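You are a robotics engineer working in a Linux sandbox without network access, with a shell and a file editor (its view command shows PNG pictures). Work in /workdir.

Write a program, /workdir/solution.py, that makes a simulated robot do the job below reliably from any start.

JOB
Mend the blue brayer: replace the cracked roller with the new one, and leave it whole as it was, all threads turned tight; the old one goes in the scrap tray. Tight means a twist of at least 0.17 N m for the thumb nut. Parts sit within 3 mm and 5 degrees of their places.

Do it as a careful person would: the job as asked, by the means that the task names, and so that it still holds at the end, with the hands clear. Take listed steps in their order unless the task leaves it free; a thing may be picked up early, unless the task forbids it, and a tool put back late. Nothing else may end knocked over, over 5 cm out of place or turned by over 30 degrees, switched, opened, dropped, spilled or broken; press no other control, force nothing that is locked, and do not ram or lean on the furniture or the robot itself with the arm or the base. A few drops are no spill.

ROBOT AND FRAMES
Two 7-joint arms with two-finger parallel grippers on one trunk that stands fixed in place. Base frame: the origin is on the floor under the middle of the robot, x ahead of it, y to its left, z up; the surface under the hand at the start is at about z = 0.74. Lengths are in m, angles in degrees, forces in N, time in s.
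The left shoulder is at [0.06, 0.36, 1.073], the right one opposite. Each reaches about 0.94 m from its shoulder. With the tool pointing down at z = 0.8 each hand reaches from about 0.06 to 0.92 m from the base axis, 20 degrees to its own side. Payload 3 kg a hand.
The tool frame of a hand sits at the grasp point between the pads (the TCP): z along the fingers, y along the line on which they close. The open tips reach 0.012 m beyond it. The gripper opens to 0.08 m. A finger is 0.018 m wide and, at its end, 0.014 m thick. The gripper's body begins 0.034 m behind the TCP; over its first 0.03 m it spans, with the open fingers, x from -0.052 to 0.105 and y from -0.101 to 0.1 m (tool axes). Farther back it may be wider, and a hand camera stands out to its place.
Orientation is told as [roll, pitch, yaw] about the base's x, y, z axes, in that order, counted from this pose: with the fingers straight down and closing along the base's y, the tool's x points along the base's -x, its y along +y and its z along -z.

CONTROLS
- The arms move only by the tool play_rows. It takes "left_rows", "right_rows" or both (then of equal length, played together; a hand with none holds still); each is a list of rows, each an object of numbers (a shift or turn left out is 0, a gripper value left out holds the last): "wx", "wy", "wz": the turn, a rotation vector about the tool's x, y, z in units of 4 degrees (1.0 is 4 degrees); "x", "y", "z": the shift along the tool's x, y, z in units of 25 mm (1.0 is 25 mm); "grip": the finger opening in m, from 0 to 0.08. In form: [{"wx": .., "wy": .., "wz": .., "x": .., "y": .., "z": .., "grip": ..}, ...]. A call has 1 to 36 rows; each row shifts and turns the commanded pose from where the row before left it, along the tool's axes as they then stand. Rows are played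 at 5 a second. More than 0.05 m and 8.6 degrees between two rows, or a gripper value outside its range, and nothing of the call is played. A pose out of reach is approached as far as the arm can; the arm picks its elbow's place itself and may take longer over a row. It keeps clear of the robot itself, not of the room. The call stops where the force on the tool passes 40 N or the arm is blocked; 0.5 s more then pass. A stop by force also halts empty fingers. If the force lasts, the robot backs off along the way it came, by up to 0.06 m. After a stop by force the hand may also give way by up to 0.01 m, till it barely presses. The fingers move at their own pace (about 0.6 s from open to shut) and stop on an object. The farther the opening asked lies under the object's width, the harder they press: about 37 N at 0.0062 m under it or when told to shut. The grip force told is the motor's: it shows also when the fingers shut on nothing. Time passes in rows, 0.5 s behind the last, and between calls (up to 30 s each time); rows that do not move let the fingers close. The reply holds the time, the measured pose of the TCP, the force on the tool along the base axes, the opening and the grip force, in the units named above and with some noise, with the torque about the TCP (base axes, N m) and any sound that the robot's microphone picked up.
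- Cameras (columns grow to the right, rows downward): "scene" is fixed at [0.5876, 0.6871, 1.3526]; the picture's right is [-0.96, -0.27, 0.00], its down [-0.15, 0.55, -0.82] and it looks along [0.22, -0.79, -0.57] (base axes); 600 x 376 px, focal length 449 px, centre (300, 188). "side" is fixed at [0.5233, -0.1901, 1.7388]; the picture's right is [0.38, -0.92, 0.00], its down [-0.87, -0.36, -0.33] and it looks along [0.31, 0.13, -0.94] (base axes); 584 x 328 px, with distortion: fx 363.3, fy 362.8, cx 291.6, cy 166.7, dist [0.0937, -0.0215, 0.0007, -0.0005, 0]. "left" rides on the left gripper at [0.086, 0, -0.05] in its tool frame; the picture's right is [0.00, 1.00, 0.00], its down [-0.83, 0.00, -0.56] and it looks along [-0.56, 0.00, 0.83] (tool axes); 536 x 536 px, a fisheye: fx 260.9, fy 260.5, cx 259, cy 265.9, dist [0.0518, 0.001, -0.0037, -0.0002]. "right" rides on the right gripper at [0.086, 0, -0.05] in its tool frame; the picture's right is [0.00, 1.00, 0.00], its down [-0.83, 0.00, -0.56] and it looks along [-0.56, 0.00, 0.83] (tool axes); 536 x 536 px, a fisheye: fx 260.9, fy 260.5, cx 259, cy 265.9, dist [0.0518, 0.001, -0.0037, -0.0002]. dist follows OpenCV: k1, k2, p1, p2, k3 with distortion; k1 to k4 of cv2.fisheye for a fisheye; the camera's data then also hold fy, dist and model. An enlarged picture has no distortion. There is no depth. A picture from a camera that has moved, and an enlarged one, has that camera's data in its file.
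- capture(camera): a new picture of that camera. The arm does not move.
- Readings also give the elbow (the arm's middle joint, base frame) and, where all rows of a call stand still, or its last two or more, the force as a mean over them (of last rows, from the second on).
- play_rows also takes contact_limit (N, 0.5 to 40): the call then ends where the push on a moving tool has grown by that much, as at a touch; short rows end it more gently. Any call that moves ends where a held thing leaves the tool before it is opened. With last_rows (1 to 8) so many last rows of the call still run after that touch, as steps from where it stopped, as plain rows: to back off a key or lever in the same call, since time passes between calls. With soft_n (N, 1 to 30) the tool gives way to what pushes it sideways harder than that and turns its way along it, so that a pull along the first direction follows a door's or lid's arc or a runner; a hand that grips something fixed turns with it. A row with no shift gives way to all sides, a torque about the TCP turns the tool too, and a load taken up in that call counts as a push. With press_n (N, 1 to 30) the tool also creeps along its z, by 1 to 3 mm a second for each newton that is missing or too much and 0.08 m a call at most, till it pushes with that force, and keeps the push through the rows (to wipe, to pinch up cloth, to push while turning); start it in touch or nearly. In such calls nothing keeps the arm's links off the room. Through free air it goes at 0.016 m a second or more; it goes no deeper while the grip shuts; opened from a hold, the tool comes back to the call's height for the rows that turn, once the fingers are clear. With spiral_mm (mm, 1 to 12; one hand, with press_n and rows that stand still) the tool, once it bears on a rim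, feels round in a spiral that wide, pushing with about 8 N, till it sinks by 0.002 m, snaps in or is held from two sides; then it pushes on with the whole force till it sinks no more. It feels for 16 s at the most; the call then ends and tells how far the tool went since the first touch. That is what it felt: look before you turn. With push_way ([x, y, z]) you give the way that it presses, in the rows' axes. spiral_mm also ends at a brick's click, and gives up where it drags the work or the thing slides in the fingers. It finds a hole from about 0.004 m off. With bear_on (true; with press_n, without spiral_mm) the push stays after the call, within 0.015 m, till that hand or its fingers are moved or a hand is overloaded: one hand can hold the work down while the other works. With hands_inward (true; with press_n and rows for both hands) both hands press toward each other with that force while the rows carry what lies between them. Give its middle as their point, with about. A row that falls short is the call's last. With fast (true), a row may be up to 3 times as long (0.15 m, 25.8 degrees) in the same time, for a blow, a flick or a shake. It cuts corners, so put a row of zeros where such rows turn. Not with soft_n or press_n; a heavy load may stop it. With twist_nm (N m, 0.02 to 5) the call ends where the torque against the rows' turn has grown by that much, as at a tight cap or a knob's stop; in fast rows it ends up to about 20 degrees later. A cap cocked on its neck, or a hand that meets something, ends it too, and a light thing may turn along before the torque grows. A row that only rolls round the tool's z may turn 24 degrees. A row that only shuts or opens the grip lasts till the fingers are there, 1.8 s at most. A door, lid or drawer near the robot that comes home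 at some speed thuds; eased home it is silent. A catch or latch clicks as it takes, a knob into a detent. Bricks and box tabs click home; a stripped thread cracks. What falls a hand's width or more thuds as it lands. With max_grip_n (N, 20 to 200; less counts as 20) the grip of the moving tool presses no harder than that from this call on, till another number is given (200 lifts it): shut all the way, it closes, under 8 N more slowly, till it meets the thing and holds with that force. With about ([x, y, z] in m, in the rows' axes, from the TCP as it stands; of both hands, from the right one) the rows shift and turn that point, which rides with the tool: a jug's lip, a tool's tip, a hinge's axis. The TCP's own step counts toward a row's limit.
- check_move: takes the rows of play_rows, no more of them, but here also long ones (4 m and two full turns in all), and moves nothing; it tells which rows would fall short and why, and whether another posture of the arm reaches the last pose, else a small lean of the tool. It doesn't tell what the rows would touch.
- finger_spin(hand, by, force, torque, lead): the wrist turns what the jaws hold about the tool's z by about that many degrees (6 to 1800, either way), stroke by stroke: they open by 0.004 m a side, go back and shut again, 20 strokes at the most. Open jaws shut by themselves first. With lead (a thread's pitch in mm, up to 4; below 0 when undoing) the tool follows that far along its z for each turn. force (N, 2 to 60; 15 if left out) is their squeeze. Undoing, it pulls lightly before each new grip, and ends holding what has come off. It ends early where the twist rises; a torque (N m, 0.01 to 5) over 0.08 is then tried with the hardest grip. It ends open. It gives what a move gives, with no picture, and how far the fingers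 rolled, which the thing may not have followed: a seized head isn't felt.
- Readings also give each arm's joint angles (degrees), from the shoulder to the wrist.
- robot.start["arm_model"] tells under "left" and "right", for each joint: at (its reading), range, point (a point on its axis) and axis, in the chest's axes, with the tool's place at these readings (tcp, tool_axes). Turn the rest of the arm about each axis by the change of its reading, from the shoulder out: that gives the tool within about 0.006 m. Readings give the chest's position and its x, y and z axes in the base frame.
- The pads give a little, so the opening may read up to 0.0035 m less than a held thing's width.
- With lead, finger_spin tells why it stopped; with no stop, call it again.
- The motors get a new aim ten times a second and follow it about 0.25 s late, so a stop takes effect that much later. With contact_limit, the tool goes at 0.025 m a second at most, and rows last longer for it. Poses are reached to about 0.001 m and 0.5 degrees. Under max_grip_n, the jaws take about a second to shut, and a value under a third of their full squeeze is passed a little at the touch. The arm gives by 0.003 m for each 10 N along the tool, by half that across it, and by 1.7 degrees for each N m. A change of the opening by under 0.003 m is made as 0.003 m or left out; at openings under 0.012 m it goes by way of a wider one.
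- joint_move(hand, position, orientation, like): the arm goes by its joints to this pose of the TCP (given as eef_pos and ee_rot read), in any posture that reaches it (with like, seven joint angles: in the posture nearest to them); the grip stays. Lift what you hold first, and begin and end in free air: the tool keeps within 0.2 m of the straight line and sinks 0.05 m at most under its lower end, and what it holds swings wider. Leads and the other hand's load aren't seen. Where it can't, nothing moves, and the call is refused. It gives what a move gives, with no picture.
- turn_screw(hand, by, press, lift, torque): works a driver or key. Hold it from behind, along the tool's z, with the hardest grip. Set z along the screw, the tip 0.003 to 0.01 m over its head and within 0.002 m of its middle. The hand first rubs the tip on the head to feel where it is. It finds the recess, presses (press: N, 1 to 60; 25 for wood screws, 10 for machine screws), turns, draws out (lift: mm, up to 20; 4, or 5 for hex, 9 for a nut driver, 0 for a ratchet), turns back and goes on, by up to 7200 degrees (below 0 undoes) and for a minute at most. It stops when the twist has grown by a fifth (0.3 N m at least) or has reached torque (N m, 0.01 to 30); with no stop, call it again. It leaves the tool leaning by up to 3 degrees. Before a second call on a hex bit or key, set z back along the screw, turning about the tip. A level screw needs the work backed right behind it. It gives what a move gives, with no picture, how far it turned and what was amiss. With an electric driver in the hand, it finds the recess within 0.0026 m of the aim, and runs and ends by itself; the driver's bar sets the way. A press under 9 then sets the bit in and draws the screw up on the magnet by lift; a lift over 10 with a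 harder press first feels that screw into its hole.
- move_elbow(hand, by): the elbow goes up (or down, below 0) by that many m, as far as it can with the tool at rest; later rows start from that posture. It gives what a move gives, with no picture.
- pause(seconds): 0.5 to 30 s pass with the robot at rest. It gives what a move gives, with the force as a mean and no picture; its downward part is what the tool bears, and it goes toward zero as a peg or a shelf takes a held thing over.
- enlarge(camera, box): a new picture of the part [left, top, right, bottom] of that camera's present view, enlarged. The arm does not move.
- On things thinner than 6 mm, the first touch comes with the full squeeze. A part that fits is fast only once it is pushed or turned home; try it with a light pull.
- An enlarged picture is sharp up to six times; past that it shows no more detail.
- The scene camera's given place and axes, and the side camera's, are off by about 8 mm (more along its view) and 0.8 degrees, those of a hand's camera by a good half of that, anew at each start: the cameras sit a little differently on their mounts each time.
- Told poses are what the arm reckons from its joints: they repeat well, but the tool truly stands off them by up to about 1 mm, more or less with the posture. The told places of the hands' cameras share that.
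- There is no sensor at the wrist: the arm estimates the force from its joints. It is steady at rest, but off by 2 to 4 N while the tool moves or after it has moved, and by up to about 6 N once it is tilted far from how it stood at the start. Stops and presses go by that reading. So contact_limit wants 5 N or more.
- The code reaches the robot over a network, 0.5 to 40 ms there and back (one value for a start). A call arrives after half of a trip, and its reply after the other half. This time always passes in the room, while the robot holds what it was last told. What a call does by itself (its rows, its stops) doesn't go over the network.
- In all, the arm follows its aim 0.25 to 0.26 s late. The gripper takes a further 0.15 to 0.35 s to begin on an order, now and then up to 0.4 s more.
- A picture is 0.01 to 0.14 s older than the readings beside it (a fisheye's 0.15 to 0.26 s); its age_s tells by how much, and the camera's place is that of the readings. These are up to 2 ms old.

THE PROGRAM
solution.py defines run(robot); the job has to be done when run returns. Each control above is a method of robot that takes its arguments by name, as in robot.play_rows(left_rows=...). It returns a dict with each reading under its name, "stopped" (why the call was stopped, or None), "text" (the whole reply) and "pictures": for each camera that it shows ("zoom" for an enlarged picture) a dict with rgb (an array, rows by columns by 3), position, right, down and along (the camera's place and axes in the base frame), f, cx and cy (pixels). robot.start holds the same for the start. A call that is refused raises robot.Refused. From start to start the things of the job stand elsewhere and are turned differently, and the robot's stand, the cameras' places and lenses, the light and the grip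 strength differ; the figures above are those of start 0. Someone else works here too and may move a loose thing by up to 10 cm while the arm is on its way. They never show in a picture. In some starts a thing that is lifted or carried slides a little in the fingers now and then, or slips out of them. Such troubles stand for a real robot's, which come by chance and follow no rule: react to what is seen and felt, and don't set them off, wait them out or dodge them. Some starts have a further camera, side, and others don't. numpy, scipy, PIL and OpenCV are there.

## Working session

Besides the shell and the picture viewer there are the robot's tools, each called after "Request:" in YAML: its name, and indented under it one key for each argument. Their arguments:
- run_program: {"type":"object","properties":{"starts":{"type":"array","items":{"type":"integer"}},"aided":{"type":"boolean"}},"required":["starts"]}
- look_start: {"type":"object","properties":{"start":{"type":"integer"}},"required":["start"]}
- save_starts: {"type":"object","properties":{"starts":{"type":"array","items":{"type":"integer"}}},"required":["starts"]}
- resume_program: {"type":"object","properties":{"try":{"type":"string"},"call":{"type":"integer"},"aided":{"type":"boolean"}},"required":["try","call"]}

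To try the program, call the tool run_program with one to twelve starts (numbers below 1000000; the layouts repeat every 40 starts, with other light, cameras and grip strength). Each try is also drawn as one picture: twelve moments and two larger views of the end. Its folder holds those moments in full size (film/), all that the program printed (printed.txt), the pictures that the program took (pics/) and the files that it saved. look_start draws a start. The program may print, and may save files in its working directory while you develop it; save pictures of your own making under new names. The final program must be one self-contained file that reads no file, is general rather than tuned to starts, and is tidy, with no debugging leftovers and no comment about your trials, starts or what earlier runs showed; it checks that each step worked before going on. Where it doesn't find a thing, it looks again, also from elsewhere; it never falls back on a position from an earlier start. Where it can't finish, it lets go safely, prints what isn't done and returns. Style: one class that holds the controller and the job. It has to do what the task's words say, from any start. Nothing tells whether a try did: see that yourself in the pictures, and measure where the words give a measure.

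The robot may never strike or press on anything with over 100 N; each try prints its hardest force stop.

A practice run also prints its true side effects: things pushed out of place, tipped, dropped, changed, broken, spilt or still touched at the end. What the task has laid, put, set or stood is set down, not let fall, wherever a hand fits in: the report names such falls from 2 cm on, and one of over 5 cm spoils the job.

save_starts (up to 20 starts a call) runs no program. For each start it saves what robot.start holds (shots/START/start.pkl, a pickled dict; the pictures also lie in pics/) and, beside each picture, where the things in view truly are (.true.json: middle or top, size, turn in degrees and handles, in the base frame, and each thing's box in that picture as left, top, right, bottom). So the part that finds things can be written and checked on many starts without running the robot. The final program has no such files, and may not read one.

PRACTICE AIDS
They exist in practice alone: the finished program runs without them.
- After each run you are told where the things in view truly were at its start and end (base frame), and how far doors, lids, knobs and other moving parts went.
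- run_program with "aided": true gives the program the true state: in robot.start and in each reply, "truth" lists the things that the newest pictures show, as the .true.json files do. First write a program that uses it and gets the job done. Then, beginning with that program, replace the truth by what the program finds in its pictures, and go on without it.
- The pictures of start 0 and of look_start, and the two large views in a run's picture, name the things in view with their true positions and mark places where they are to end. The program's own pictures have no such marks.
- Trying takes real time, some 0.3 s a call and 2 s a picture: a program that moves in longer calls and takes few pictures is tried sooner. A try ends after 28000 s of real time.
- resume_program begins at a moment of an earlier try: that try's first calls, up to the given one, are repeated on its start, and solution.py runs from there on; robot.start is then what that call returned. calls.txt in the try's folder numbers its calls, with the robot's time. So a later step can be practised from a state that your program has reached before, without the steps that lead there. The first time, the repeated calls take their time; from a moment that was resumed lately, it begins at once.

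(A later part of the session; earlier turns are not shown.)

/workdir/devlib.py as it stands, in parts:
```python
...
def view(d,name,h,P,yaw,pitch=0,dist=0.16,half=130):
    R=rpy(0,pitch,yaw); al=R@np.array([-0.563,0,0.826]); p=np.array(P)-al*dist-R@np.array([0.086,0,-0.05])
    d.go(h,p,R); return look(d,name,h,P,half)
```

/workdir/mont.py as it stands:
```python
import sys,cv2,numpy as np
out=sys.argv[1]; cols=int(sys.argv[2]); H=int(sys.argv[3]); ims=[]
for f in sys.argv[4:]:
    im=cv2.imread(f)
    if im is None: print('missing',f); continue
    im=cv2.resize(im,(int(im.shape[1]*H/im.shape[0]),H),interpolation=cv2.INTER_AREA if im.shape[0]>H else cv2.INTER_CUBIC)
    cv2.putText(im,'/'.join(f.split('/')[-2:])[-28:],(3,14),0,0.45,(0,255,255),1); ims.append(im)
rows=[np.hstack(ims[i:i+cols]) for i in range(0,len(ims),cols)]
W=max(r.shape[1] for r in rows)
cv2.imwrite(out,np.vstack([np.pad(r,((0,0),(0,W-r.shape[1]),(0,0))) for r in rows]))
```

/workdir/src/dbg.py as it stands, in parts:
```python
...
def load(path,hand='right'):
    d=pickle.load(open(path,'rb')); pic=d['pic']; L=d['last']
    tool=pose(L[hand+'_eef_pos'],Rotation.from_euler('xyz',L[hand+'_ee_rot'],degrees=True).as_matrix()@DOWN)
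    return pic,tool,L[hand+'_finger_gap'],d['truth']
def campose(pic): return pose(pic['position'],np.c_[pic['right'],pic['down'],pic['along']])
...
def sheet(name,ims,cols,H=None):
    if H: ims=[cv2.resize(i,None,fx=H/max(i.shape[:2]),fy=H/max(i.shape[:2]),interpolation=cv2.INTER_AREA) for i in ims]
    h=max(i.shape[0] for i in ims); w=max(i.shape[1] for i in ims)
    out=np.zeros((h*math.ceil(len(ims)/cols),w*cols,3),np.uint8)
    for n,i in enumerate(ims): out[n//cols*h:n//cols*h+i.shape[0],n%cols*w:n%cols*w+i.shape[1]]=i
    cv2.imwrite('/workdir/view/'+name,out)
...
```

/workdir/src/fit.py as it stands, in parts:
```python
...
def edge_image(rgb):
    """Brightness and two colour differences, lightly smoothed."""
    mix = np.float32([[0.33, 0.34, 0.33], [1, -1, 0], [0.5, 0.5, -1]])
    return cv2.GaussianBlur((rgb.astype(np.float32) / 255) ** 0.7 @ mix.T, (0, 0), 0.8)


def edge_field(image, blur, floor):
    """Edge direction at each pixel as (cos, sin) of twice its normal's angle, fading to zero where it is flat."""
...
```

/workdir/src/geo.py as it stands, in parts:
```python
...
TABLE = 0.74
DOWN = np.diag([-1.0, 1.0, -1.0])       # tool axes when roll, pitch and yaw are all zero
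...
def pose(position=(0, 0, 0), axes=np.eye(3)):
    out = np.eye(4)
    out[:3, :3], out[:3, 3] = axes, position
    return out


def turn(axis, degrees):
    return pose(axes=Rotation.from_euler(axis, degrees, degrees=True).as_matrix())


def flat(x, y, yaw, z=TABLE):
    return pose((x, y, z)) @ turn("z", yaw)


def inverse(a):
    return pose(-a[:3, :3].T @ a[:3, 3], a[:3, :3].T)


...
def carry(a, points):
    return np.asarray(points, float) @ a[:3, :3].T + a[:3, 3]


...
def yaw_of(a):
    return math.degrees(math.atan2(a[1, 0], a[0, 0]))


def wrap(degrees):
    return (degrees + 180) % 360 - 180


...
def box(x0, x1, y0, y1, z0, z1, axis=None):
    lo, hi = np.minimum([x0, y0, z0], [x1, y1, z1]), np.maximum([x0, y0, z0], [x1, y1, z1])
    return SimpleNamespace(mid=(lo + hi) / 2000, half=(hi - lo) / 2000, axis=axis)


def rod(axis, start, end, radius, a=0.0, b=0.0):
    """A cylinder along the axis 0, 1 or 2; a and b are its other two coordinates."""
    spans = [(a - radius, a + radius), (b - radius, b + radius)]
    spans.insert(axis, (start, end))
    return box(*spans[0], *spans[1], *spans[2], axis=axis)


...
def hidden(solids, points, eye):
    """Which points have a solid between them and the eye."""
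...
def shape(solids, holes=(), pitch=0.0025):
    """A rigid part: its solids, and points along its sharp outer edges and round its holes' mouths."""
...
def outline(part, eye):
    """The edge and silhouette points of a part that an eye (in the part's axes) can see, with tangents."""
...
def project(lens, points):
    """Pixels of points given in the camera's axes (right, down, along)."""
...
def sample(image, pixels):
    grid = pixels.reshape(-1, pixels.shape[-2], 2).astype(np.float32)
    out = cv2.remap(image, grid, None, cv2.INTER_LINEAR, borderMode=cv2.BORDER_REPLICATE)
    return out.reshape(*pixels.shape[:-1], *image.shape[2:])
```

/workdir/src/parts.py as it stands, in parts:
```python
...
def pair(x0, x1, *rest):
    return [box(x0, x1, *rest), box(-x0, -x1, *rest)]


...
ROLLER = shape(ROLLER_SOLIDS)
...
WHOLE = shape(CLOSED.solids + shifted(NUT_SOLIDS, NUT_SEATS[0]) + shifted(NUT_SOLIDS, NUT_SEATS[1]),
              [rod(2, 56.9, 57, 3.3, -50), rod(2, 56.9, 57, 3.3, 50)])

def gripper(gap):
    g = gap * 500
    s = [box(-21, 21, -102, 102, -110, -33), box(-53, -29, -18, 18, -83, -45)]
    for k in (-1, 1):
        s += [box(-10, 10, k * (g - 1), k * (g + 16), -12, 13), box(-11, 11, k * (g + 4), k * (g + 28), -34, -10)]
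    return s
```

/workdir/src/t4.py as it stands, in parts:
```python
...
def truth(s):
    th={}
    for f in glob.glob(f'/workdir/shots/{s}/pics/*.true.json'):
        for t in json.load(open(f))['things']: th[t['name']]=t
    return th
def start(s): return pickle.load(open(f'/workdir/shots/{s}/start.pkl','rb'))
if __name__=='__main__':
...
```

Request:
run_program:
  starts: [40,43,47,48,53,56,60,73,74,77,78,79]
  aided: true

```text
start 40: the program ran to its end; ended at 2 s after 3 calls; force stops 0; side effects: none; picture: runs/023_start40/film.png
truly, at the start (base frame, m): brayer frame middle [0.789, -0.077, 0.766], turned -17.0 degrees; new roller middle [0.941, -0.281, 0.762], turned -37.0 degrees; keeper plate middle [0.769, -0.139, 0.786], turned -17.0 degrees; thumb nut middle [0.728, -0.102, 0.789], turned -17.0 degrees; thumb nut middle [0.824, -0.132, 0.789], turned -17.0 degrees; cracked roller middle [0.764, -0.157, 0.77], turned -17.0 degrees; scrap top [0.81, 0.2, 0.744], turned -87.0 degrees; scrap tray middle [0.81, 0.2, 0.755], turned -87.0 degrees; roller cradle middle [0.81, -0.34, 0.758], turned 0.0 degrees
truly, at the end (base frame, m): brayer frame middle [0.789, -0.077, 0.766], turned -17.0 degrees; new roller middle [0.941, -0.281, 0.762], turned -37.0 degrees; keeper plate middle [0.769, -0.139, 0.786], turned -17.0 degrees; thumb nut middle [0.728, -0.102, 0.789], turned -17.0 degrees; thumb nut middle [0.824, -0.132, 0.789], turned -17.0 degrees; cracked roller middle [0.764, -0.157, 0.77], turned -17.0 degrees; scrap top [0.81, 0.2, 0.744], turned -87.0 degrees; scrap tray middle [0.81, 0.2, 0.755], turned -87.0 degrees; roller cradle middle [0.81, -0.34, 0.758], turned 0.0 degrees
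taken

start 43: the program ran to its end; ended at 2 s after 3 calls; force stops 0; side effects: none; picture: runs/023_start43/film.png
truly, at the start (base frame, m): brayer frame middle [0.79, -0.031, 0.766], turned -54.0 degrees; new roller middle [0.812, -0.368, 0.768], turned 105.0 degrees; keeper plate middle [0.738, -0.069, 0.786], turned -54.0 degrees; thumb nut middle [0.727, -0.015, 0.789], turned -54.0 degrees; thumb nut middle [0.785, -0.096, 0.789], turned -54.0 degrees; cracked roller middle [0.722, -0.08, 0.77], turned -54.0 degrees; scrap top [0.81, 0.2, 0.744], turned -87.0 degrees; scrap tray middle [0.81, 0.2, 0.755], turned -87.0 degrees; roller cradle middle [0.816, -0.387, 0.758], turned 1.0 degrees
truly, at the end (base frame, m): brayer frame middle [0.79, -0.031, 0.766], turned -54.0 degrees; new roller middle [0.812, -0.368, 0.768], turned 105.0 degrees; keeper plate middle [0.738, -0.069, 0.786], turned -54.0 degrees; thumb nut middle [0.727, -0.015, 0.789], turned -54.0 degrees; thumb nut middle [0.785, -0.096, 0.789], turned -54.0 degrees; cracked roller middle [0.722, -0.08, 0.77], turned -54.0 degrees; scrap top [0.81, 0.2, 0.744], turned -87.0 degrees; scrap tray middle [0.81, 0.2, 0.755], turned -87.0 degrees; roller cradle middle [0.816, -0.387, 0.758], turned 1.0 degrees; leaflet middle [1.077, -0.156, 0.873], turned -104.0 degrees
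taken

start 47: the program ran to its end; ended at 2 s after 3 calls; force stops 0; side effects: none; picture: runs/023_start47/film.png
truly, at the start (base frame, m): brayer frame middle [0.771, -0.013, 0.766], turned 9.0 degrees; new roller middle [0.861, -0.261, 0.767], turned 61.0 degrees; keeper plate middle [0.78, -0.076, 0.786], turned 9.0 degrees; thumb nut middle [0.728, -0.062, 0.789], turned 9.0 degrees; thumb nut middle [0.826, -0.046, 0.789], turned 9.0 degrees; cracked roller middle [0.783, -0.096, 0.77], turned 9.0 degrees; scrap top [0.76, 0.25, 0.744], turned -87.0 degrees; scrap tray middle [0.76, 0.25, 0.755], turned -87.0 degrees; roller cradle middle [0.823, -0.32, 0.758], turned -26.0 degrees
truly, at the end (base frame, m): brayer frame middle [0.771, -0.013, 0.766], turned 9.0 degrees; new roller middle [0.861, -0.261, 0.767], turned 61.0 degrees; keeper plate middle [0.78, -0.076, 0.786], turned 9.0 degrees; thumb nut middle [0.728, -0.062, 0.789], turned 9.0 degrees; thumb nut middle [0.826, -0.046, 0.789], turned 9.0 degrees; cracked roller middle [0.783, -0.096, 0.77], turned 9.0 degrees; scrap top [0.76, 0.25, 0.744], turned -87.0 degrees; scrap tray middle [0.76, 0.25, 0.755], turned -87.0 degrees; roller cradle middle [0.823, -0.32, 0.758], turned -26.0 degrees; leaflet middle [1.083, -0.042, 0.873], turned -78.0 degrees
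taken

start 48: the program ran to its end; ended at 2 s after 3 calls; force stops 0; side effects: none; picture: runs/023_start48/film.png
truly, at the start (base frame, m): brayer frame middle [0.742, 0.051, 0.766], turned 46.0 degrees; new roller middle [0.768, -0.231, 0.765], turned 119.0 degrees; keeper plate middle [0.789, 0.006, 0.786], turned 46.0 degrees; thumb nut middle [0.738, -0.014, 0.789], turned 46.0 degrees; thumb nut middle [0.807, 0.057, 0.789], turned 46.0 degrees; cracked roller middle [0.803, -0.008, 0.77], turned 46.0 degrees; scrap top [0.71, 0.25, 0.744], turned -87.0 degrees; roller cradle middle [0.755, -0.325, 0.758], turned -12.0 degrees; scrap tray middle [0.71, 0.25, 0.755], turned -87.0 degrees; leaflet middle [1.017, -0.12, 0.873], turned -78.0 degrees
truly, at the end (base frame, m): brayer frame middle [0.742, 0.051, 0.766], turned 46.0 degrees; new roller middle [0.768, -0.231, 0.765], turned 119.0 degrees; keeper plate middle [0.789, 0.006, 0.786], turned 46.0 degrees; thumb nut middle [0.738, -0.014, 0.789], turned 46.0 degrees; thumb nut middle [0.807, 0.057, 0.789], turned 46.0 degrees; cracked roller middle [0.803, -0.008, 0.77], turned 46.0 degrees; scrap top [0.71, 0.25, 0.744], turned -87.0 degrees; scrap tray middle [0.71, 0.25, 0.755], turned -87.0 degrees; roller cradle middle [0.755, -0.325, 0.758], turned -12.0 degrees; leaflet middle [1.017, -0.12, 0.873], turned -78.0 degrees
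taken

start 53: the program ran to its end; ended at 2 s after 3 calls; force stops 0; side effects: none; picture: runs/023_start53/film.png
truly, at the start (base frame, m): brayer frame middle [0.736, 0.05, 0.766], turned -27.0 degrees; new roller middle [0.709, -0.3, 0.768], turned 98.0 degrees; keeper plate middle [0.706, -0.008, 0.786], turned -27.0 degrees; thumb nut middle [0.672, 0.035, 0.789], turned -27.0 degrees; thumb nut middle [0.761, -0.01, 0.789], turned -27.0 degrees; cracked roller middle [0.697, -0.025, 0.77], turned -27.0 degrees; scrap top [0.71, 0.25, 0.744], turned -87.0 degrees; roller cradle middle [0.733, -0.278, 0.758], turned 5.0 degrees; scrap tray middle [0.71, 0.25, 0.755], turned -87.0 degrees
truly, at the end (base frame, m): brayer frame middle [0.736, 0.05, 0.766], turned -27.0 degrees; new roller middle [0.709, -0.3, 0.768], turned 98.0 degrees; keeper plate middle [0.706, -0.008, 0.786], turned -27.0 degrees; thumb nut middle [0.672, 0.035, 0.789], turned -27.0 degrees; thumb nut middle [0.761, -0.01, 0.789], turned -27.0 degrees; cracked roller middle [0.697, -0.025, 0.77], turned -27.0 degrees; scrap top [0.71, 0.25, 0.744], turned -87.0 degrees; scrap tray middle [0.71, 0.25, 0.755], turned -87.0 degrees; roller cradle middle [0.733, -0.278, 0.758], turned 5.0 degrees; leaflet middle [1.024, 0.08, 0.873], turned -110.0 degrees
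taken

start 56: the program ran to its end; ended at 3 s after 3 calls; force stops 0; side effects: none; picture: runs/023_start56/film.png
truly, at the start (base frame, m): brayer frame middle [0.791, 0.068, 0.766], turned -64.0 degrees; new roller middle [0.763, -0.114, 0.77], turned -1.0 degrees; keeper plate middle [0.732, 0.04, 0.786], turned -64.0 degrees; thumb nut middle [0.731, 0.095, 0.789], turned -64.0 degrees; thumb nut middle [0.774, 0.005, 0.789], turned -64.0 degrees; cracked roller middle [0.715, 0.032, 0.77], turned -64.0 degrees; scrap top [0.76, 0.3, 0.744], turned -87.0 degrees; roller cradle middle [0.762, -0.154, 0.758], turned -1.0 degrees; scrap tray middle [0.76, 0.3, 0.755], turned -87.0 degrees
truly, at the end (base frame, m): brayer frame middle [0.791, 0.068, 0.766], turned -64.0 degrees; new roller middle [0.763, -0.114, 0.77], turned -1.0 degrees; keeper plate middle [0.732, 0.04, 0.786], turned -64.0 degrees; thumb nut middle [0.731, 0.095, 0.789], turned -64.0 degrees; thumb nut middle [0.774, 0.005, 0.789], turned -64.0 degrees; cracked roller middle [0.715, 0.032, 0.77], turned -64.0 degrees; scrap top [0.76, 0.3, 0.744], turned -87.0 degrees; roller cradle middle [0.762, -0.154, 0.758], turned -1.0 degrees; scrap tray middle [0.76, 0.3, 0.755], turned -87.0 degrees; leaflet middle [1.082, 0.065, 0.873], turned -93.0 degrees
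taken

start 60: the program ran to its end; ended at 2 s after 3 calls; force stops 0; side effects: none; picture: runs/023_start60/film.png
truly, at the start (base frame, m): brayer frame middle [0.76, -0.094, 0.766], turned 31.0 degrees; new roller middle [0.899, -0.328, 0.77], turned -19.0 degrees; keeper plate middle [0.793, -0.15, 0.786], turned 31.0 degrees; thumb nut middle [0.739, -0.156, 0.789], turned 31.0 degrees; thumb nut middle [0.825, -0.105, 0.789], turned 31.0 degrees; cracked roller middle [0.803, -0.167, 0.77], turned 31.0 degrees; scrap top [0.81, 0.2, 0.744], turned -87.0 degrees; scrap tray middle [0.81, 0.2, 0.755], turned -87.0 degrees; roller cradle middle [0.886, -0.365, 0.758], turned -19.0 degrees
truly, at the end (base frame, m): brayer frame middle [0.76, -0.094, 0.766], turned 31.0 degrees; new roller middle [0.899, -0.328, 0.77], turned -19.0 degrees; keeper plate middle [0.793, -0.15, 0.786], turned 31.0 degrees; thumb nut middle [0.739, -0.156, 0.789], turned 31.0 degrees; thumb nut middle [0.825, -0.105, 0.789], turned 31.0 degrees; cracked roller middle [0.803, -0.167, 0.77], turned 31.0 degrees; scrap top [0.81, 0.2, 0.744], turned -87.0 degrees; scrap tray middle [0.81, 0.2, 0.755], turned -87.0 degrees; roller cradle middle [0.886, -0.365, 0.758], turned -19.0 degrees; leaflet middle [1.094, -0.063, 0.873], turned -87.0 degrees
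taken

start 73: the program ran to its end; ended at 2 s after 3 calls; force stops 0; side effects: none; picture: runs/023_start73/film.png
truly, at the start (base frame, m): brayer frame middle [0.711, -0.066, 0.766], turned 25.0 degrees; new roller middle [0.798, -0.308, 0.768], turned 124.0 degrees; keeper plate middle [0.738, -0.125, 0.786], turned 25.0 degrees; thumb nut middle [0.683, -0.125, 0.789], turned 25.0 degrees; thumb nut middle [0.774, -0.083, 0.789], turned 25.0 degrees; cracked roller middle [0.746, -0.142, 0.77], turned 25.0 degrees; scrap top [0.76, 0.25, 0.744], turned -87.0 degrees; roller cradle middle [0.806, -0.3, 0.758], turned 8.0 degrees; scrap tray middle [0.76, 0.25, 0.755], turned -87.0 degrees
truly, at the end (base frame, m): brayer frame middle [0.711, -0.066, 0.766], turned 25.0 degrees; new roller middle [0.798, -0.308, 0.768], turned 124.0 degrees; keeper plate middle [0.738, -0.125, 0.786], turned 25.0 degrees; thumb nut middle [0.683, -0.125, 0.789], turned 25.0 degrees; thumb nut middle [0.774, -0.083, 0.789], turned 25.0 degrees; cracked roller middle [0.746, -0.142, 0.77], turned 25.0 degrees; scrap top [0.76, 0.25, 0.744], turned -87.0 degrees; scrap tray middle [0.76, 0.25, 0.755], turned -87.0 degrees; roller cradle middle [0.806, -0.3, 0.758], turned 8.0 degrees; leaflet middle [1.059, -0.138, 0.873], turned -104.0 degrees
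taken

start 74: the program ran to its end; ended at 2 s after 3 calls; force stops 0; side effects: none; picture: runs/023_start74/film.png
truly, at the start (base frame, m): brayer frame middle [0.655, 0.037, 0.766], turned 11.0 degrees; new roller middle [0.638, -0.348, 0.768], turned -109.0 degrees; keeper plate middle [0.668, -0.026, 0.786], turned 11.0 degrees; thumb nut middle [0.614, -0.014, 0.789], turned 11.0 degrees; thumb nut middle [0.712, 0.005, 0.789], turned 11.0 degrees; cracked roller middle [0.671, -0.046, 0.77], turned 11.0 degrees; scrap top [0.71, 0.25, 0.744], turned -87.0 degrees; scrap tray middle [0.71, 0.25, 0.755], turned -87.0 degrees; roller cradle middle [0.63, -0.318, 0.758], turned -14.0 degrees; leaflet middle [0.952, 0.006, 0.873], turned -92.0 degrees
truly, at the end (base frame, m): brayer frame middle [0.655, 0.037, 0.766], turned 11.0 degrees; new roller middle [0.638, -0.348, 0.768], turned -109.0 degrees; keeper plate middle [0.668, -0.026, 0.786], turned 11.0 degrees; thumb nut middle [0.614, -0.014, 0.789], turned 11.0 degrees; thumb nut middle [0.712, 0.005, 0.789], turned 11.0 degrees; cracked roller middle [0.671, -0.046, 0.77], turned 11.0 degrees; scrap top [0.71, 0.25, 0.744], turned -87.0 degrees; scrap tray middle [0.71, 0.25, 0.755], turned -87.0 degrees; roller cradle middle [0.63, -0.318, 0.758], turned -14.0 degrees; leaflet middle [0.952, 0.006, 0.873], turned -92.0 degrees
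taken

start 77: the program ran to its end; ended at 2 s after 3 calls; force stops 0; side effects: none; picture: runs/023_start77/film.png
truly, at the start (base frame, m): brayer frame middle [0.699, 0.109, 0.766], turned -10.0 degrees; new roller middle [0.813, -0.145, 0.768], turned 63.0 degrees; keeper plate middle [0.688, 0.045, 0.786], turned -10.0 degrees; thumb nut middle [0.642, 0.076, 0.789], turned -10.0 degrees; thumb nut middle [0.741, 0.059, 0.789], turned -10.0 degrees; cracked roller middle [0.684, 0.026, 0.77], turned -10.0 degrees; scrap top [0.76, 0.35, 0.744], turned -87.0 degrees; roller cradle middle [0.834, -0.165, 0.758], turned -26.0 degrees; scrap tray middle [0.76, 0.35, 0.755], turned -87.0 degrees
truly, at the end (base frame, m): brayer frame middle [0.699, 0.109, 0.766], turned -10.0 degrees; new roller middle [0.813, -0.145, 0.768], turned 63.0 degrees; keeper plate middle [0.688, 0.045, 0.786], turned -10.0 degrees; thumb nut middle [0.642, 0.076, 0.789], turned -10.0 degrees; thumb nut middle [0.741, 0.059, 0.789], turned -10.0 degrees; cracked roller middle [0.684, 0.026, 0.77], turned -10.0 degrees; scrap top [0.76, 0.35, 0.744], turned -87.0 degrees; roller cradle middle [0.834, -0.165, 0.758], turned -26.0 degrees; scrap tray middle [0.76, 0.35, 0.755], turned -87.0 degrees; leaflet middle [1.063, 0.191, 0.873], turned -107.0 degrees
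taken

start 78: the program ran to its end; ended at 2 s after 3 calls; force stops 0; side effects: none; picture: runs/023_start78/film.png
truly, at the start (base frame, m): brayer frame middle [0.701, 0.051, 0.766], turned -40.0 degrees; new roller middle [0.722, -0.204, 0.768], turned 78.0 degrees; keeper plate middle [0.659, 0.001, 0.786], turned -40.0 degrees; thumb nut middle [0.635, 0.051, 0.789], turned -40.0 degrees; thumb nut middle [0.712, -0.014, 0.789], turned -40.0 degrees; cracked roller middle [0.647, -0.013, 0.77], turned -40.0 degrees; scrap top [0.71, 0.25, 0.744], turned -87.0 degrees; scrap tray middle [0.71, 0.25, 0.755], turned -87.0 degrees; roller cradle middle [0.725, -0.181, 0.758], turned -33.0 degrees
truly, at the end (base frame, m): brayer frame middle [0.701, 0.051, 0.766], turned -40.0 degrees; new roller middle [0.722, -0.204, 0.768], turned 78.0 degrees; keeper plate middle [0.659, 0.001, 0.786], turned -40.0 degrees; thumb nut middle [0.635, 0.051, 0.789], turned -40.0 degrees; thumb nut middle [0.712, -0.014, 0.789], turned -40.0 degrees; cracked roller middle [0.647, -0.013, 0.77], turned -40.0 degrees; scrap top [0.71, 0.25, 0.744], turned -87.0 degrees; roller cradle middle [0.725, -0.181, 0.758], turned -33.0 degrees; scrap tray middle [0.71, 0.25, 0.755], turned -87.0 degrees; leaflet middle [1.035, -0.03, 0.873], turned -106.0 degrees
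taken

start 79: the program ran to its end; ended at 2 s after 3 calls; force stops 0; side effects: none; picture: runs/023_start79/film.png
truly, at the start (base frame, m): brayer frame middle [0.756, 0.087, 0.766], turned -9.0 degrees; new roller middle [0.797, -0.327, 0.768], turned -131.0 degrees; keeper plate middle [0.745, 0.023, 0.786], turned -9.0 degrees; thumb nut middle [0.699, 0.054, 0.789], turned -9.0 degrees; thumb nut middle [0.798, 0.037, 0.789], turned -9.0 degrees; cracked roller middle [0.742, 0.004, 0.77], turned -9.0 degrees; scrap top [0.76, 0.3, 0.744], turned -87.0 degrees; roller cradle middle [0.795, -0.276, 0.758], turned 8.0 degrees; scrap tray middle [0.76, 0.3, 0.755], turned -87.0 degrees
truly, at the end (base frame, m): brayer frame middle [0.756, 0.087, 0.766], turned -9.0 degrees; new roller middle [0.797, -0.327, 0.768], turned -131.0 degrees; keeper plate middle [0.745, 0.023, 0.786], turned -9.0 degrees; thumb nut middle [0.699, 0.054, 0.789], turned -9.0 degrees; thumb nut middle [0.798, 0.037, 0.789], turned -9.0 degrees; cracked roller middle [0.742, 0.004, 0.77], turned -9.0 degrees; scrap top [0.76, 0.3, 0.744], turned -87.0 degrees; roller cradle middle [0.795, -0.276, 0.758], turned 8.0 degrees; scrap tray middle [0.76, 0.3, 0.755], turned -87.0 degrees; leaflet middle [1.051, 0.023, 0.873], turned -111.0 degrees
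taken
```

```bash
cd /workdir/src && cat > t5.py <<'EOF'
from dbg import *
import glob
ims=[]
for d in sorted(glob.glob('/workdir/runs/023_start*'))[:12:2]:
    for h in ('left','right'):
        pic,tool,gap,truth=load(d+'/survey_%s.pkl'%h,h); ims.append(pic['rgb'][...,::-1])
    print(d,[t for t in truth if t['name']=='leaflet'])
sheet('a.jpg',ims,4,480)
EOF
python3 t5.py; ls ../runs/013_start6 | head -50
```

```text
/workdir/runs/023_start40 []
/workdir/runs/023_start47 [{'name': 'leaflet', 'centre': [1.083, -0.042, 0.873], 'size': [0.42, 0.193, 0.265], 'yaw': -78.0, 'tilt': 0, 'foot_top_z': [0.74, 1.005]}]
/workdir/runs/023_start53 [{'name': 'leaflet', 'centre': [1.024, 0.08, 0.873], 'size': [0.42, 0.193, 0.265], 'yaw': -110.0, 'tilt': 0, 'foot_top_z': [0.74, 1.005]}]
/workdir/runs/023_start60 [{'name': 'leaflet', 'centre': [1.094, -0.063, 0.873], 'size': [0.42, 0.193, 0.265], 'yaw': -87.0, 'tilt': 0, 'foot_top_z': [0.74, 1.005]}]
/workdir/runs/023_start74 [{'name': 'leaflet', 'centre': [0.952, 0.006, 0.873], 'size': [0.42, 0.193, 0.265], 'yaw': -92.0, 'tilt': 0, 'foot_top_z': [0.74, 1.005]}]
/workdir/runs/023_start78 [{'name': 'leaflet', 'centre': [1.035, -0.03, 0.873], 'size': [0.42, 0.193, 0.265], 'yaw': -106.0, 'tilt': 0, 'foot_top_z': [0.74, 1.005]}]
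calls.txt
cradle0.pkl
cradle0.png
cradle0z.pkl
cradle0z.png
cradle1.pkl
cradle1.png
cradle1z.pkl
cradle1z.png
empty0.pkl
empty0.png
empty0z.pkl
empty0z.png
empty1.pkl
empty1.png
empty1z.pkl
empty1z.png
empty2.pkl
empty2.png
empty2z.pkl
empty2z.png
empty3.pkl
empty3.png
empty3z.pkl
empty3z.png
film
film.png
new0.pkl
new0.png
new0z.pkl
new0z.png
new1.pkl
new1.png
new1z.pkl
new1z.png
oldheld.pkl
oldheld.png
oldheld1.pkl
oldheld1.png
oldheld1z.pkl
oldheld1z.png
oldheldz.pkl
oldheldz.png
pics
printed.txt
solution.py
```

View /workdir/view/a.jpg

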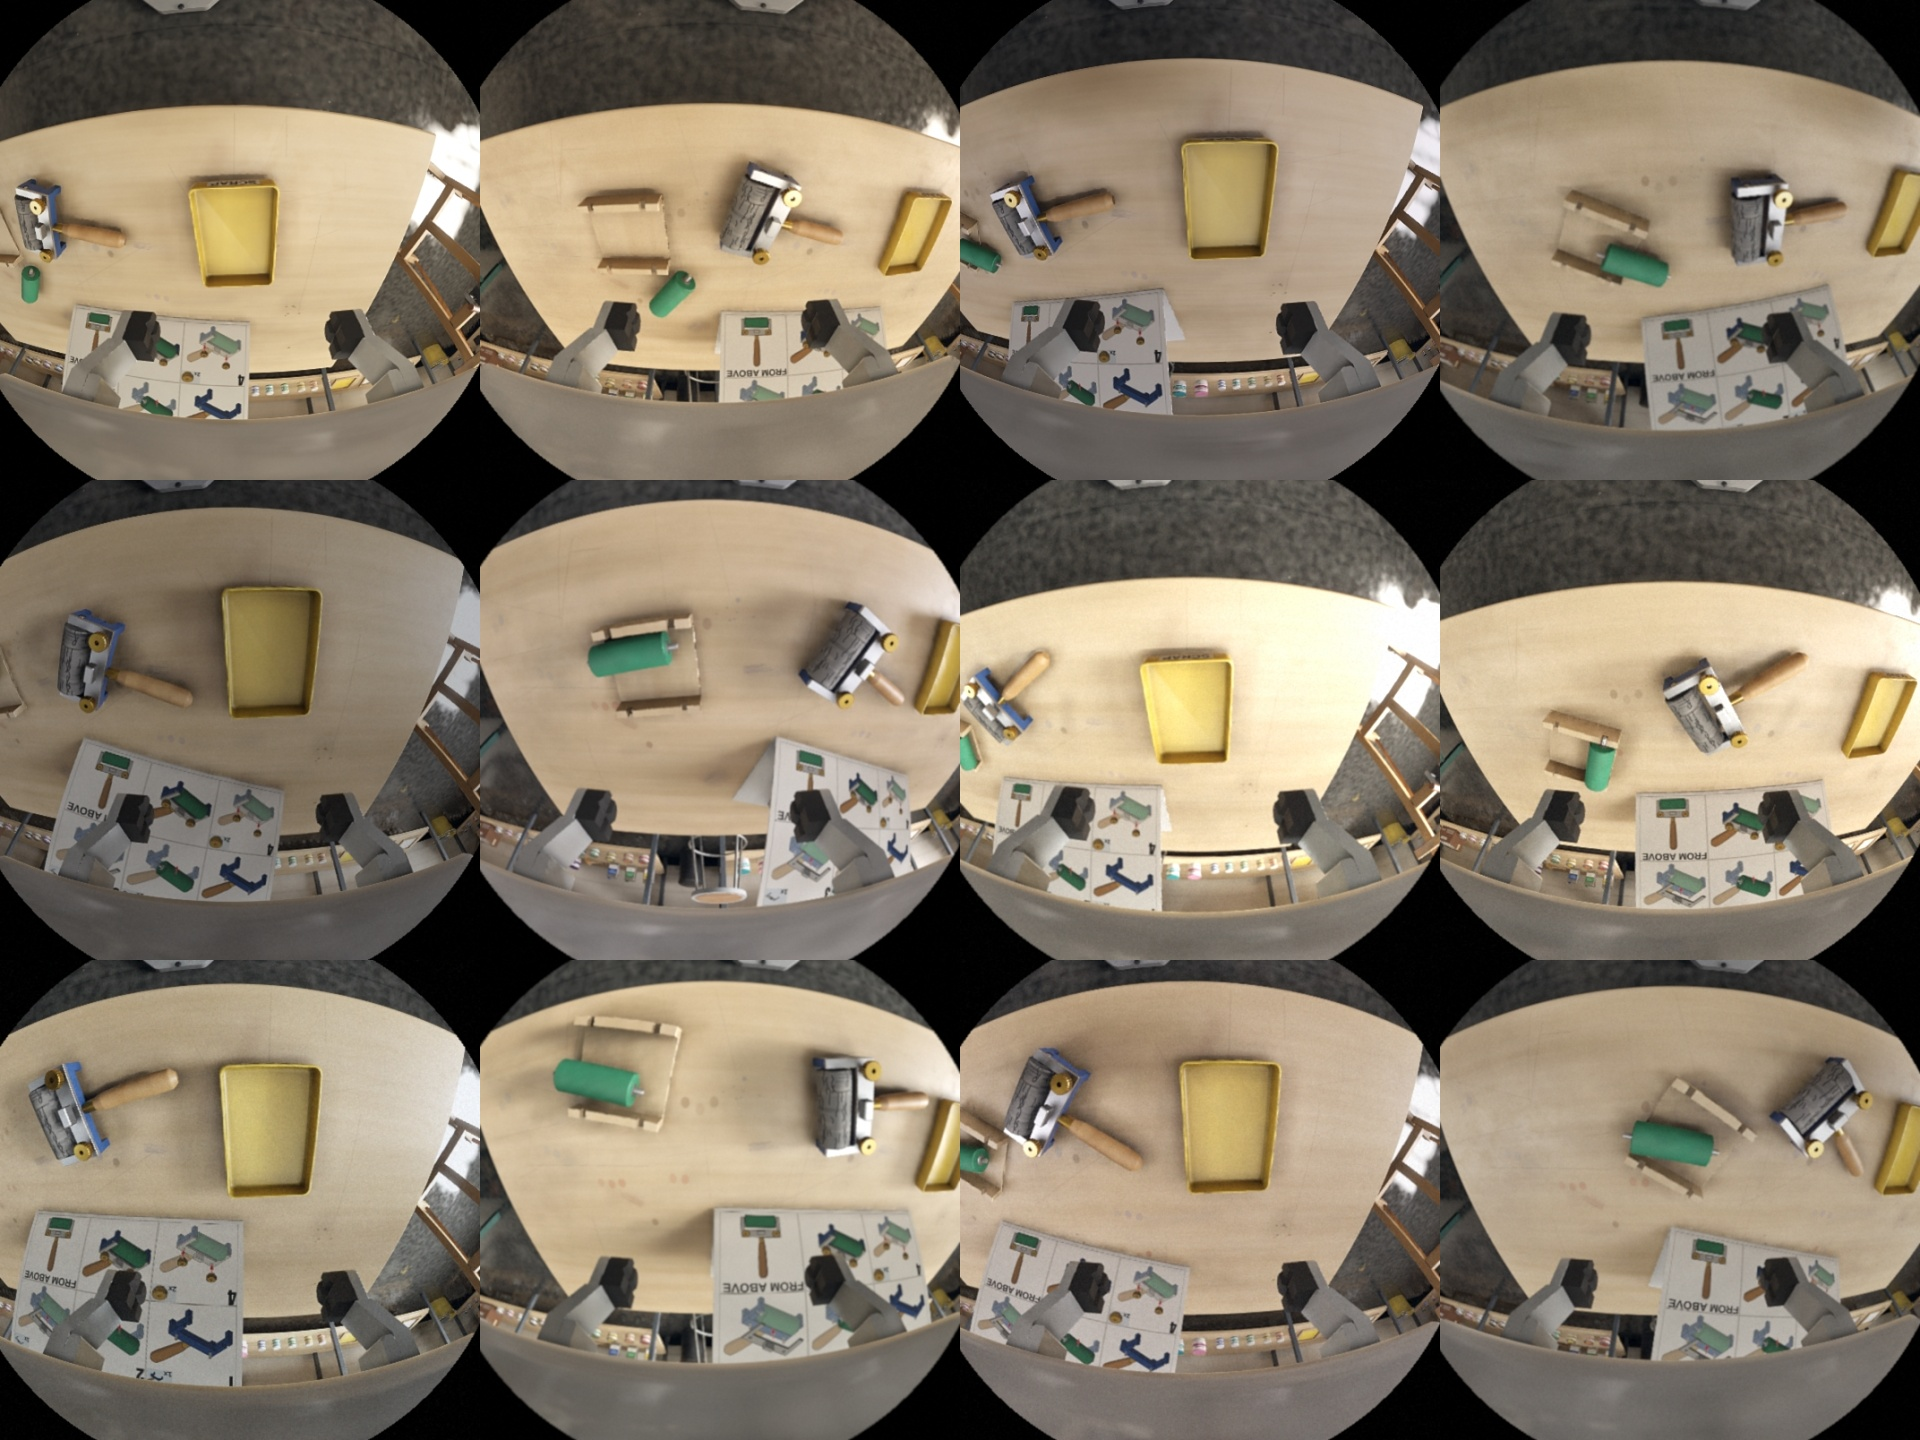

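```bash
cd /workdir/runs/013_start6 && python3 ../../mont.py ../../view/a.png 3 560 cradle0z.png cradle1z.png new0.png; python3 -c "
import pickle
d=pickle.load(open('cradle0z.pkl','rb')); print(d.keys()); print([t for t in d['truth'] if 'cradle' in t['name']])"
```

```text
dict_keys(['pic', 'last', 'truth'])
[{'name': 'roller cradle', 'centre': [0.71, -0.34, 0.758], 'size': [0.13, 0.126, 0.036], 'yaw': 0.0, 'tilt': 0, 'foot_top_z': [0.74, 0.776]}]
```

View /workdir/view/a.png

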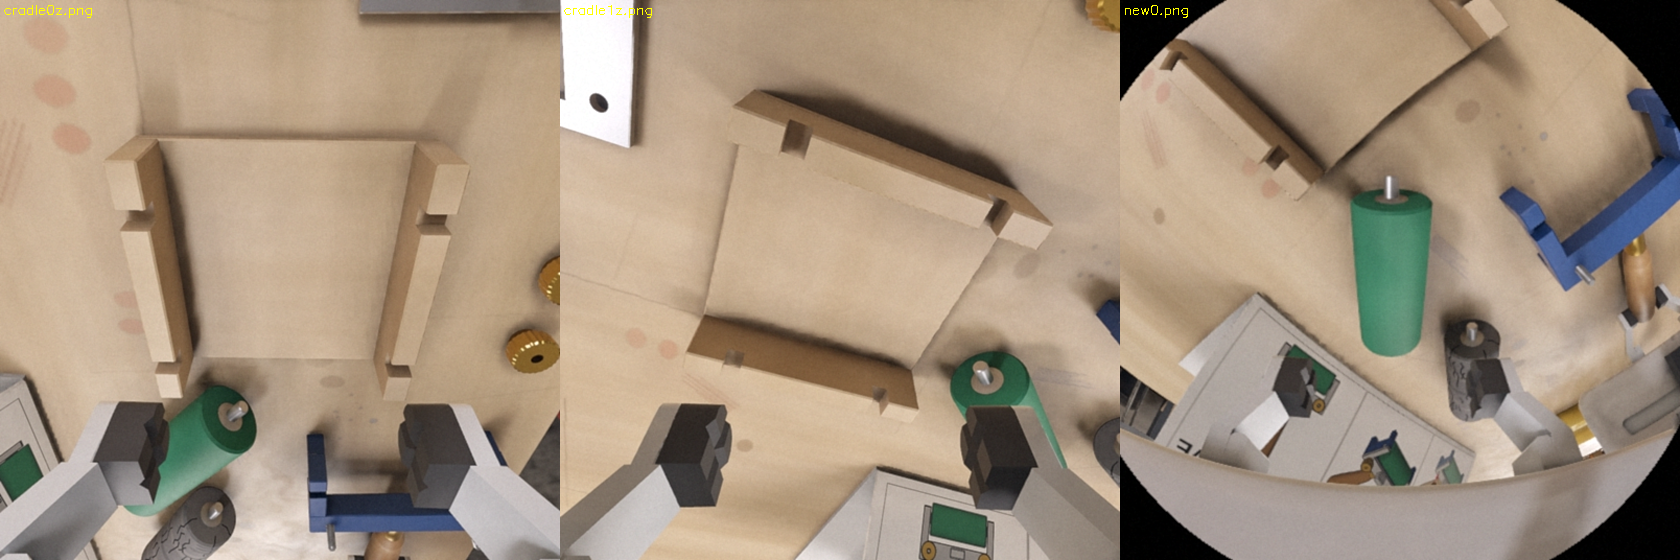

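```bash
cd /workdir/src && cat > data.py <<'EOF'
from dbg import *
from parts import *
import glob,json
def truth_of(th):
    T={}
    for t in th:
        n=t['name']
        if 'centre' not in t: continue
        x,y,z=t['centre']; yaw=t['yaw']
        if n=='brayer frame': T['brayer']=flat(x,y,yaw)@pose((0,-.042,0))
        if n=='new roller': T['new']=flat(x,y,yaw,z)
        if n=='scrap tray': T['tray']=flat(x,y,yaw+90)
        if n=='roller cradle': T['cradle']=flat(x,y,yaw)
        if n=='leaflet': T['board']=flat(x,y,yaw+90)@pose((-.0965,0,0))
    return T
def raw_view(pic,tool,gap):
    return SimpleNamespace(lens=pic,rgb=pic['rgb'],image=edge_image(pic['rgb']),camera=campose(pic),screens=[(parts.gripper(gap),tool)],tool=tool)
def scenes(which='both'):
    extra={}
    out=[]
    for d in sorted(glob.glob('/workdir/runs/023_start*')):
        V={};th=[]
        for h in ('left','right'):
            pic,tool,gap,t=load(d+'/survey_%s.pkl'%h,h); V[h]=raw_view(pic,tool,gap); th+=t
        n=int(d.split('start')[1]); extra[n%40]=th
        if which!='start': out.append((n,V,truth_of(th)))
    if which!='survey':
        for s in range(40):
            st=pickle.load(open(f'/workdir/shots/{s}/start.pkl','rb')); th=list(extra.get(s,[]))
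            for f in glob.glob(f'/workdir/shots/{s}/pics/*.true.json'): th+=json.load(open(f))['things']
            V={h:raw_view(st['pictures'][h],pose(st[h+'_eef_pos'],DOWN),.08) for h in ('left','right')}
            out.append((s,V,truth_of(th)))
    return out
EOF
cat > t6.py <<'EOF'
from data import *
pts={'oldroll':('brayer',[(u,-.048,.045) for u in np.linspace(-.03,.03,7)]),
'keeper':('brayer',[(u,0,.041) for u in (-.026,.026)]),'nut':('brayer',[(u+d,e,.055) for u in (-.05,.05) for d,e in((.006,0),(-.006,0),(0,.006),(0,-.006))]),
'handle':('brayer',[(0,v,.027) for v in (.08,.1,.12)]),'green':('new',[(u,0,0) for u in(-.03,0,.03)]),'tray':('tray',[(u,v,.004) for u in(-.04,0,.04) for v in(-.02,.02)]),
'board':('board',[(.45*l,y,.89*l) for l in (.02,.03) for y in np.linspace(-.18,.18,9)])}
R={k:[] for k in [*pts,'table']}
for n,V,T in scenes():
    for h,v in V.items():
        img=np.log(cv2.GaussianBlur(v.rgb.astype(np.float32),(0,0),1)+8)
        def get(P):
            P=np.asarray(P); px=project(v.lens,carry(inverse(v.camera),P))
            ok=np.all((px>15)&(px<520),1)&(np.linalg.norm(px-268,axis=1)<270)&~hidden(v.screens[0][0],carry(inverse(v.tool),P),(inverse(v.tool)@v.camera)[:3,3])
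            return sample(img,px[None])[0][ok]
        g=np.stack(np.meshgrid(np.arange(.62,.9,.01),np.arange(-.4,.4,.01),[TABLE]),-1).reshape(-1,3)
        tab=get(g); med=np.median(tab,0)
        f=lambda c:np.c_[(c-med).mean(1),(c-med)[:,1]-(c-med)[:,0],(c-med)[:,2]-(c-med)[:,1]]
        g=np.stack(np.meshgrid(np.arange(-.14,-.11,.01),np.arange(-.6,.2,.02),[0]),-1).reshape(-1,3)+T['tray'][:3,3]
        R['table'].append(f(get(g)))
        for k,(t,p) in pts.items():
            if t in T: R[k].append(f(get(carry(T[t],p))))
for k,v in R.items():
    v=np.concatenate(v); print(k,len(v)); print(np.percentile(v,[2,10,50,90,98],axis=0).T)
EOF
python3 t6.py
```

```text
oldroll 711
[[-0.62 -0.51 -0.34 -0.2  -0.07]
 [ 0.02  0.04  0.06  0.08  0.1 ]
 [ 0.06  0.12  0.15  0.18  0.2 ]]
keeper 199
[[-0.64 -0.31  0.04  0.31  0.37]
 [-0.12  0.01  0.09  0.11  0.13]
 [-0.47  0.    0.18  0.21  0.24]]
nut 776
[[-0.96 -0.71 -0.31  0.09  0.24]
 [-0.18 -0.14 -0.06  0.04  0.09]
 [-0.59 -0.52 -0.35 -0.    0.13]]
handle 306
[[-0.41 -0.24 -0.09  0.06  0.21]
 [-0.16 -0.11 -0.07 -0.01  0.02]
 [-0.19 -0.14 -0.08  0.02  0.07]]
green 272
[[-0.91 -0.66 -0.46 -0.26 -0.12]
 [ 0.44  0.55  0.64  0.73  0.79]
 [-0.14 -0.09 -0.05 -0.01  0.01]]
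tray 585
[[-0.36 -0.14 -0.05  0.03  0.07]
 [-0.08 -0.03 -0.01  0.01  0.06]
 [-0.59 -0.43 -0.3  -0.21 -0.15]]
board 610
[[-0.97 -0.62  0.03  0.13  0.2 ]
 [ 0.04  0.05  0.07  0.24  0.64]
 [-0.12  0.04  0.13  0.17  0.19]]
table 13677
[[-0.64 -0.08  0.06  0.16  0.24]
 [-0.04 -0.01  0.01  0.04  0.13]
 [-0.04 -0.01  0.04  0.09  0.15]]
```

```bash
cd /workdir/src && python3 - <<'EOF'
s=open('parts.py').read()
s=s.replace('''

def gripper(gap):''','''CRADLE = shape([box(-65, 65, -63, 63, 0, 6), *pair(53.3, 65, -63, 63, 6, 27), *pair(53.3, 65, -63, -44.5, 27, 36),
                *pair(53.3, 65, -35.5, 35.5, 27, 36), *pair(53.3, 65, 44.5, 63, 27, 36)])
TRAY = shape([box(-88, 88, -58, 58, 0, 4), *pair(87, 90, -57, 57, 0, 30), box(-87, 87, 57, 60, 0, 30),
              box(-87, 87, -60, -57, 0, 30)], pitch=0.004)
BOARD = shape([box(0, 2, -210, 210, 0, 297)], pitch=0.005)
HANDLE = [rod(1, 30.7, 142, 13.7, 0, 27.4)]


def gripper(gap):''')
open('parts.py','w').write(s)
EOF
cat > find.py <<'EOF'
from fit import *

CELL = 0.003
PLAN = np.stack(np.meshgrid(np.arange(0.3, 1.26, CELL / 2), np.arange(-0.72, 0.72, CELL / 2), [TABLE], indexing="ij"), -1)[:, :, 0]
GROUND = PLAN[::2, ::2]


def screened(view, points):
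    out = np.zeros(len(points), bool)
    for solids, at in view.screens:
        out |= hidden(solids, carry(inverse(at), points), (inverse(at) @ view.camera)[:3, 3])
    return out


def plan_view(view):
    pixels = project(view.lens, carry(inverse(view.camera), PLAN))
    field = edge_field(sample(view.image, pixels), 1.6, 0.012)[::2, ::2]
    pixels = pixels[::2, ::2]
    seen = np.all((pixels > 3) & (pixels < np.array(view.rgb.shape[1::-1]) - 4), axis=-1)
    seen &= np.hypot(pixels[..., 0] - view.lens["cx"], pixels[..., 1] - view.lens["cy"]) < 1.08 * view.lens["f"]
    seen[seen] = ~screened(view, GROUND[seen])
    seen = cv2.erode(seen.astype(np.uint8), np.ones((3, 3))) > 0
    colour = np.log(sample(cv2.GaussianBlur(view.rgb.astype(np.float32), (0, 0), 1), pixels) + 8)
    middle = seen & (np.abs(GROUND[..., 0] - 0.76) < 0.14) & (np.abs(GROUND[..., 1]) < 0.4)
    colour -= np.median(colour[middle], axis=0)
    return SimpleNamespace(seen=seen, edges=(field[..., 1] * 1j + field[..., 0]) * seen, colour=colour)


def search(view, plan, part, rest, period, where, count=4, top=0.06):
    eye = view.camera[:3, 3]
    tile = max(8, int(0.26 * (eye[2] - TABLE) / CELL))
    cells = np.argwhere(where)
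    edges = np.pad(plan.edges, 100)
    outlines, found = {}, []
    span = np.ptp(part.points, axis=0).max()
    for key in np.unique(cells // tile, axis=0):
        mine = cells[np.all(cells // tile == key, axis=1)]
        centre = np.round(mine.mean(0)).astype(int)
        for yaw in np.arange(0, period, np.degrees(0.011 / span)):
            place = flat(*GROUND[tuple(centre)][:2], yaw) @ rest
            way = carry(inverse(place), eye)
            way = tuple(np.round(way / np.linalg.norm(way) * 4))
            if way not in outlines:
                points, tangents = outline(part, np.array(way) * 0.1)
                low = np.flatnonzero(carry(rest, points)[:, 2] < top)
                low = low[::1 + len(low) // 200]
                outlines[way] = np.stack([points[low], points[low] + 1e-3 * tangents[low]])
            points = carry(place, outlines[way])
            scale = (eye[2] - TABLE) / (eye[2] - points[..., 2])
            shadow = eye[:2] + (points[..., :2] - eye[:2]) * scale[..., None]
            way = (shadow[1] - shadow[0]) @ [1, 1j]
            weight = np.conj(way ** 2) / (np.abs(way) + 1e-9) / np.abs(way).sum()
            at = np.round((shadow[0] - GROUND[0, 0, :2]) / CELL).astype(int) + 100
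            shift = np.round((mine - centre) * scale.mean()).astype(int)
            index = (at @ [edges.shape[1], 1]) + (shift @ [edges.shape[1], 1])[:, None]
            score = (edges.take(index, mode="clip") @ weight).real
            best = score.argmax()
            found.append((score[best], *(GROUND[tuple(centre)][:2] + shift[best] * CELL / scale.mean()), yaw))
    kept = []
    for score, x, y, yaw in sorted(found, reverse=True):
        if len(kept) < count and all(math.hypot(x - k[1], y - k[2]) > 0.015 or abs(wrap((yaw - k[3]) * 360 / period)) > 30 for k in kept):
            kept.append((score, x, y, yaw))
    return kept
EOF
cat > t7.py <<'EOF'
from data import *
from find import *
import time
for n,V,T in scenes(sys.argv[1]):
    line='%2d'%n; t0=time.time()
    for h,v in V.items():
        plan=plan_view(v)
        where=plan.seen&(GROUND[...,0]>T['tray'][0,3]-.17)&(GROUND[...,0]<1.05)&(np.abs(GROUND[...,1])<.5)
        for name,part,rest,period in [('board',BOARD,turn('y',27),360),('tray',TRAY,np.eye(4),180),('brayer',WHOLE,np.eye(4),360),('new',ROLLER,pose((0,0,.025)),180),('cradle',CRADLE,np.eye(4),180)]:
            if name not in T or (name=='tray' and h=='right') or (name in('new','cradle') and h=='left') or (name=='board'): continue
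            k=search(v,plan,part,rest,period,where)
            tx,ty,tyaw=T[name][0,3],T[name][1,3],yaw_of(T[name])
            ok=[math.hypot(c[1]-tx,c[2]-ty)<.02 and abs(wrap((c[3]-tyaw)*360/period))<20 for c in k]
            line+=' | %s %s r%s %.2f/%.2f'%(h[0],name[:4],ok.index(True) if any(ok) else '-',k[ok.index(True)][0] if any(ok) else 0,max([c[0] for c,o in zip(k,ok) if not o]+[0]))
    print(line,'%.0fs'%(time.time()-t0),flush=True)
EOF
timeout 550 python3 t7.py survey
```

```text
40 | l tray r0 0.61/0.39 | l bray r- 0.00/0.23 | r bray r- 0.00/0.25 | r new r- 0.00/0.36 | r crad r0 0.29/0.27 9s
43 | l tray r0 0.60/0.47 | l bray r- 0.00/0.24 | r bray r- 0.00/0.25 | r new r- 0.00/0.29 | r crad r1 0.26/0.27 9s
47 | l tray r0 0.63/0.34 | l bray r2 0.21/0.22 | r bray r1 0.22/0.23 | r new r- 0.00/0.32 | r crad r- 0.00/0.23 10s
48 | l tray r0 0.64/0.33 | l bray r- 0.00/0.28 | r bray r- 0.00/0.18 | r new r- 0.00/0.31 | r crad r- 0.00/0.21 11s
53 | l tray r0 0.66/0.32 | l bray r- 0.00/0.22 | r bray r- 0.00/0.22 | r new r0 0.33/0.32 | r crad r0 0.32/0.22 11s
56 | l tray r0 0.66/0.33 | l bray r- 0.00/0.25 | r bray r- 0.00/0.24 | r new r0 0.38/0.28 | r crad r0 0.37/0.33 11s
60 | l tray r0 0.60/0.31 | l bray r- 0.00/0.24 | r bray r- 0.00/0.23 | r new r- 0.00/0.39 | r crad r- 0.00/0.28 10s
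73 | l tray r0 0.62/0.34 | l bray r- 0.00/0.22 | r bray r- 0.00/0.25 | r new r- 0.00/0.31 | r crad r0 0.27/0.23 11s
74 | l tray r0 0.66/0.41 | l bray r3 0.20/0.22 | r bray r3 0.21/0.23 | r new r- 0.00/0.37 | r crad r- 0.00/0.26 9s
77 | l tray r0 0.63/0.38 | l bray r2 0.22/0.25 | r bray r2 0.20/0.21 | r new r- 0.00/0.30 | r crad r- 0.00/0.21 7s
78 | l tray r0 0.64/0.31 | l bray r- 0.00/0.24 | r bray r- 0.00/0.21 | r new r0 0.32/0.25 | r crad r- 0.00/0.19 10s
79 | l tray r0 0.66/0.33 | l bray r2 0.23/0.23 | r bray r3 0.19/0.22 | r new r- 0.00/0.33 | r crad r0 0.24/0.22 10s
```

```bash
cd /workdir/src && cat > t8.py <<'EOF'
from data import *
from find import *
ims=[]
for n,V,T in scenes('survey'):
    if n not in (48,60,78): continue
    v=V['right']; plan=plan_view(v)
    px=project(v.lens,carry(inverse(v.camera),PLAN)); o=sample(v.rgb,px)[...,::-1]
    e=plan.edges; hsv=np.dstack([(np.angle(e)/np.pi*90)%180,np.full(e.shape,255),np.clip(np.abs(e)*300,0,255)]).astype(np.uint8)
    c=plan.colour; cue=np.dstack([(c[...,2]-c[...,1])*400+100,(c[...,1]-c[...,0])*400+100,c.mean(-1)*150+170]).clip(0,255).astype(np.uint8)
    up=lambda i:cv2.resize(i,None,fx=2,fy=2,interpolation=cv2.INTER_NEAREST)
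    for i in (o,up(cv2.cvtColor(hsv,cv2.COLOR_HSV2BGR)),up(cue)): ims.append(i[130:530,130:680])
sheet('a.jpg',ims,3)
EOF
python3 t8.py
```

```text
(no output)
```

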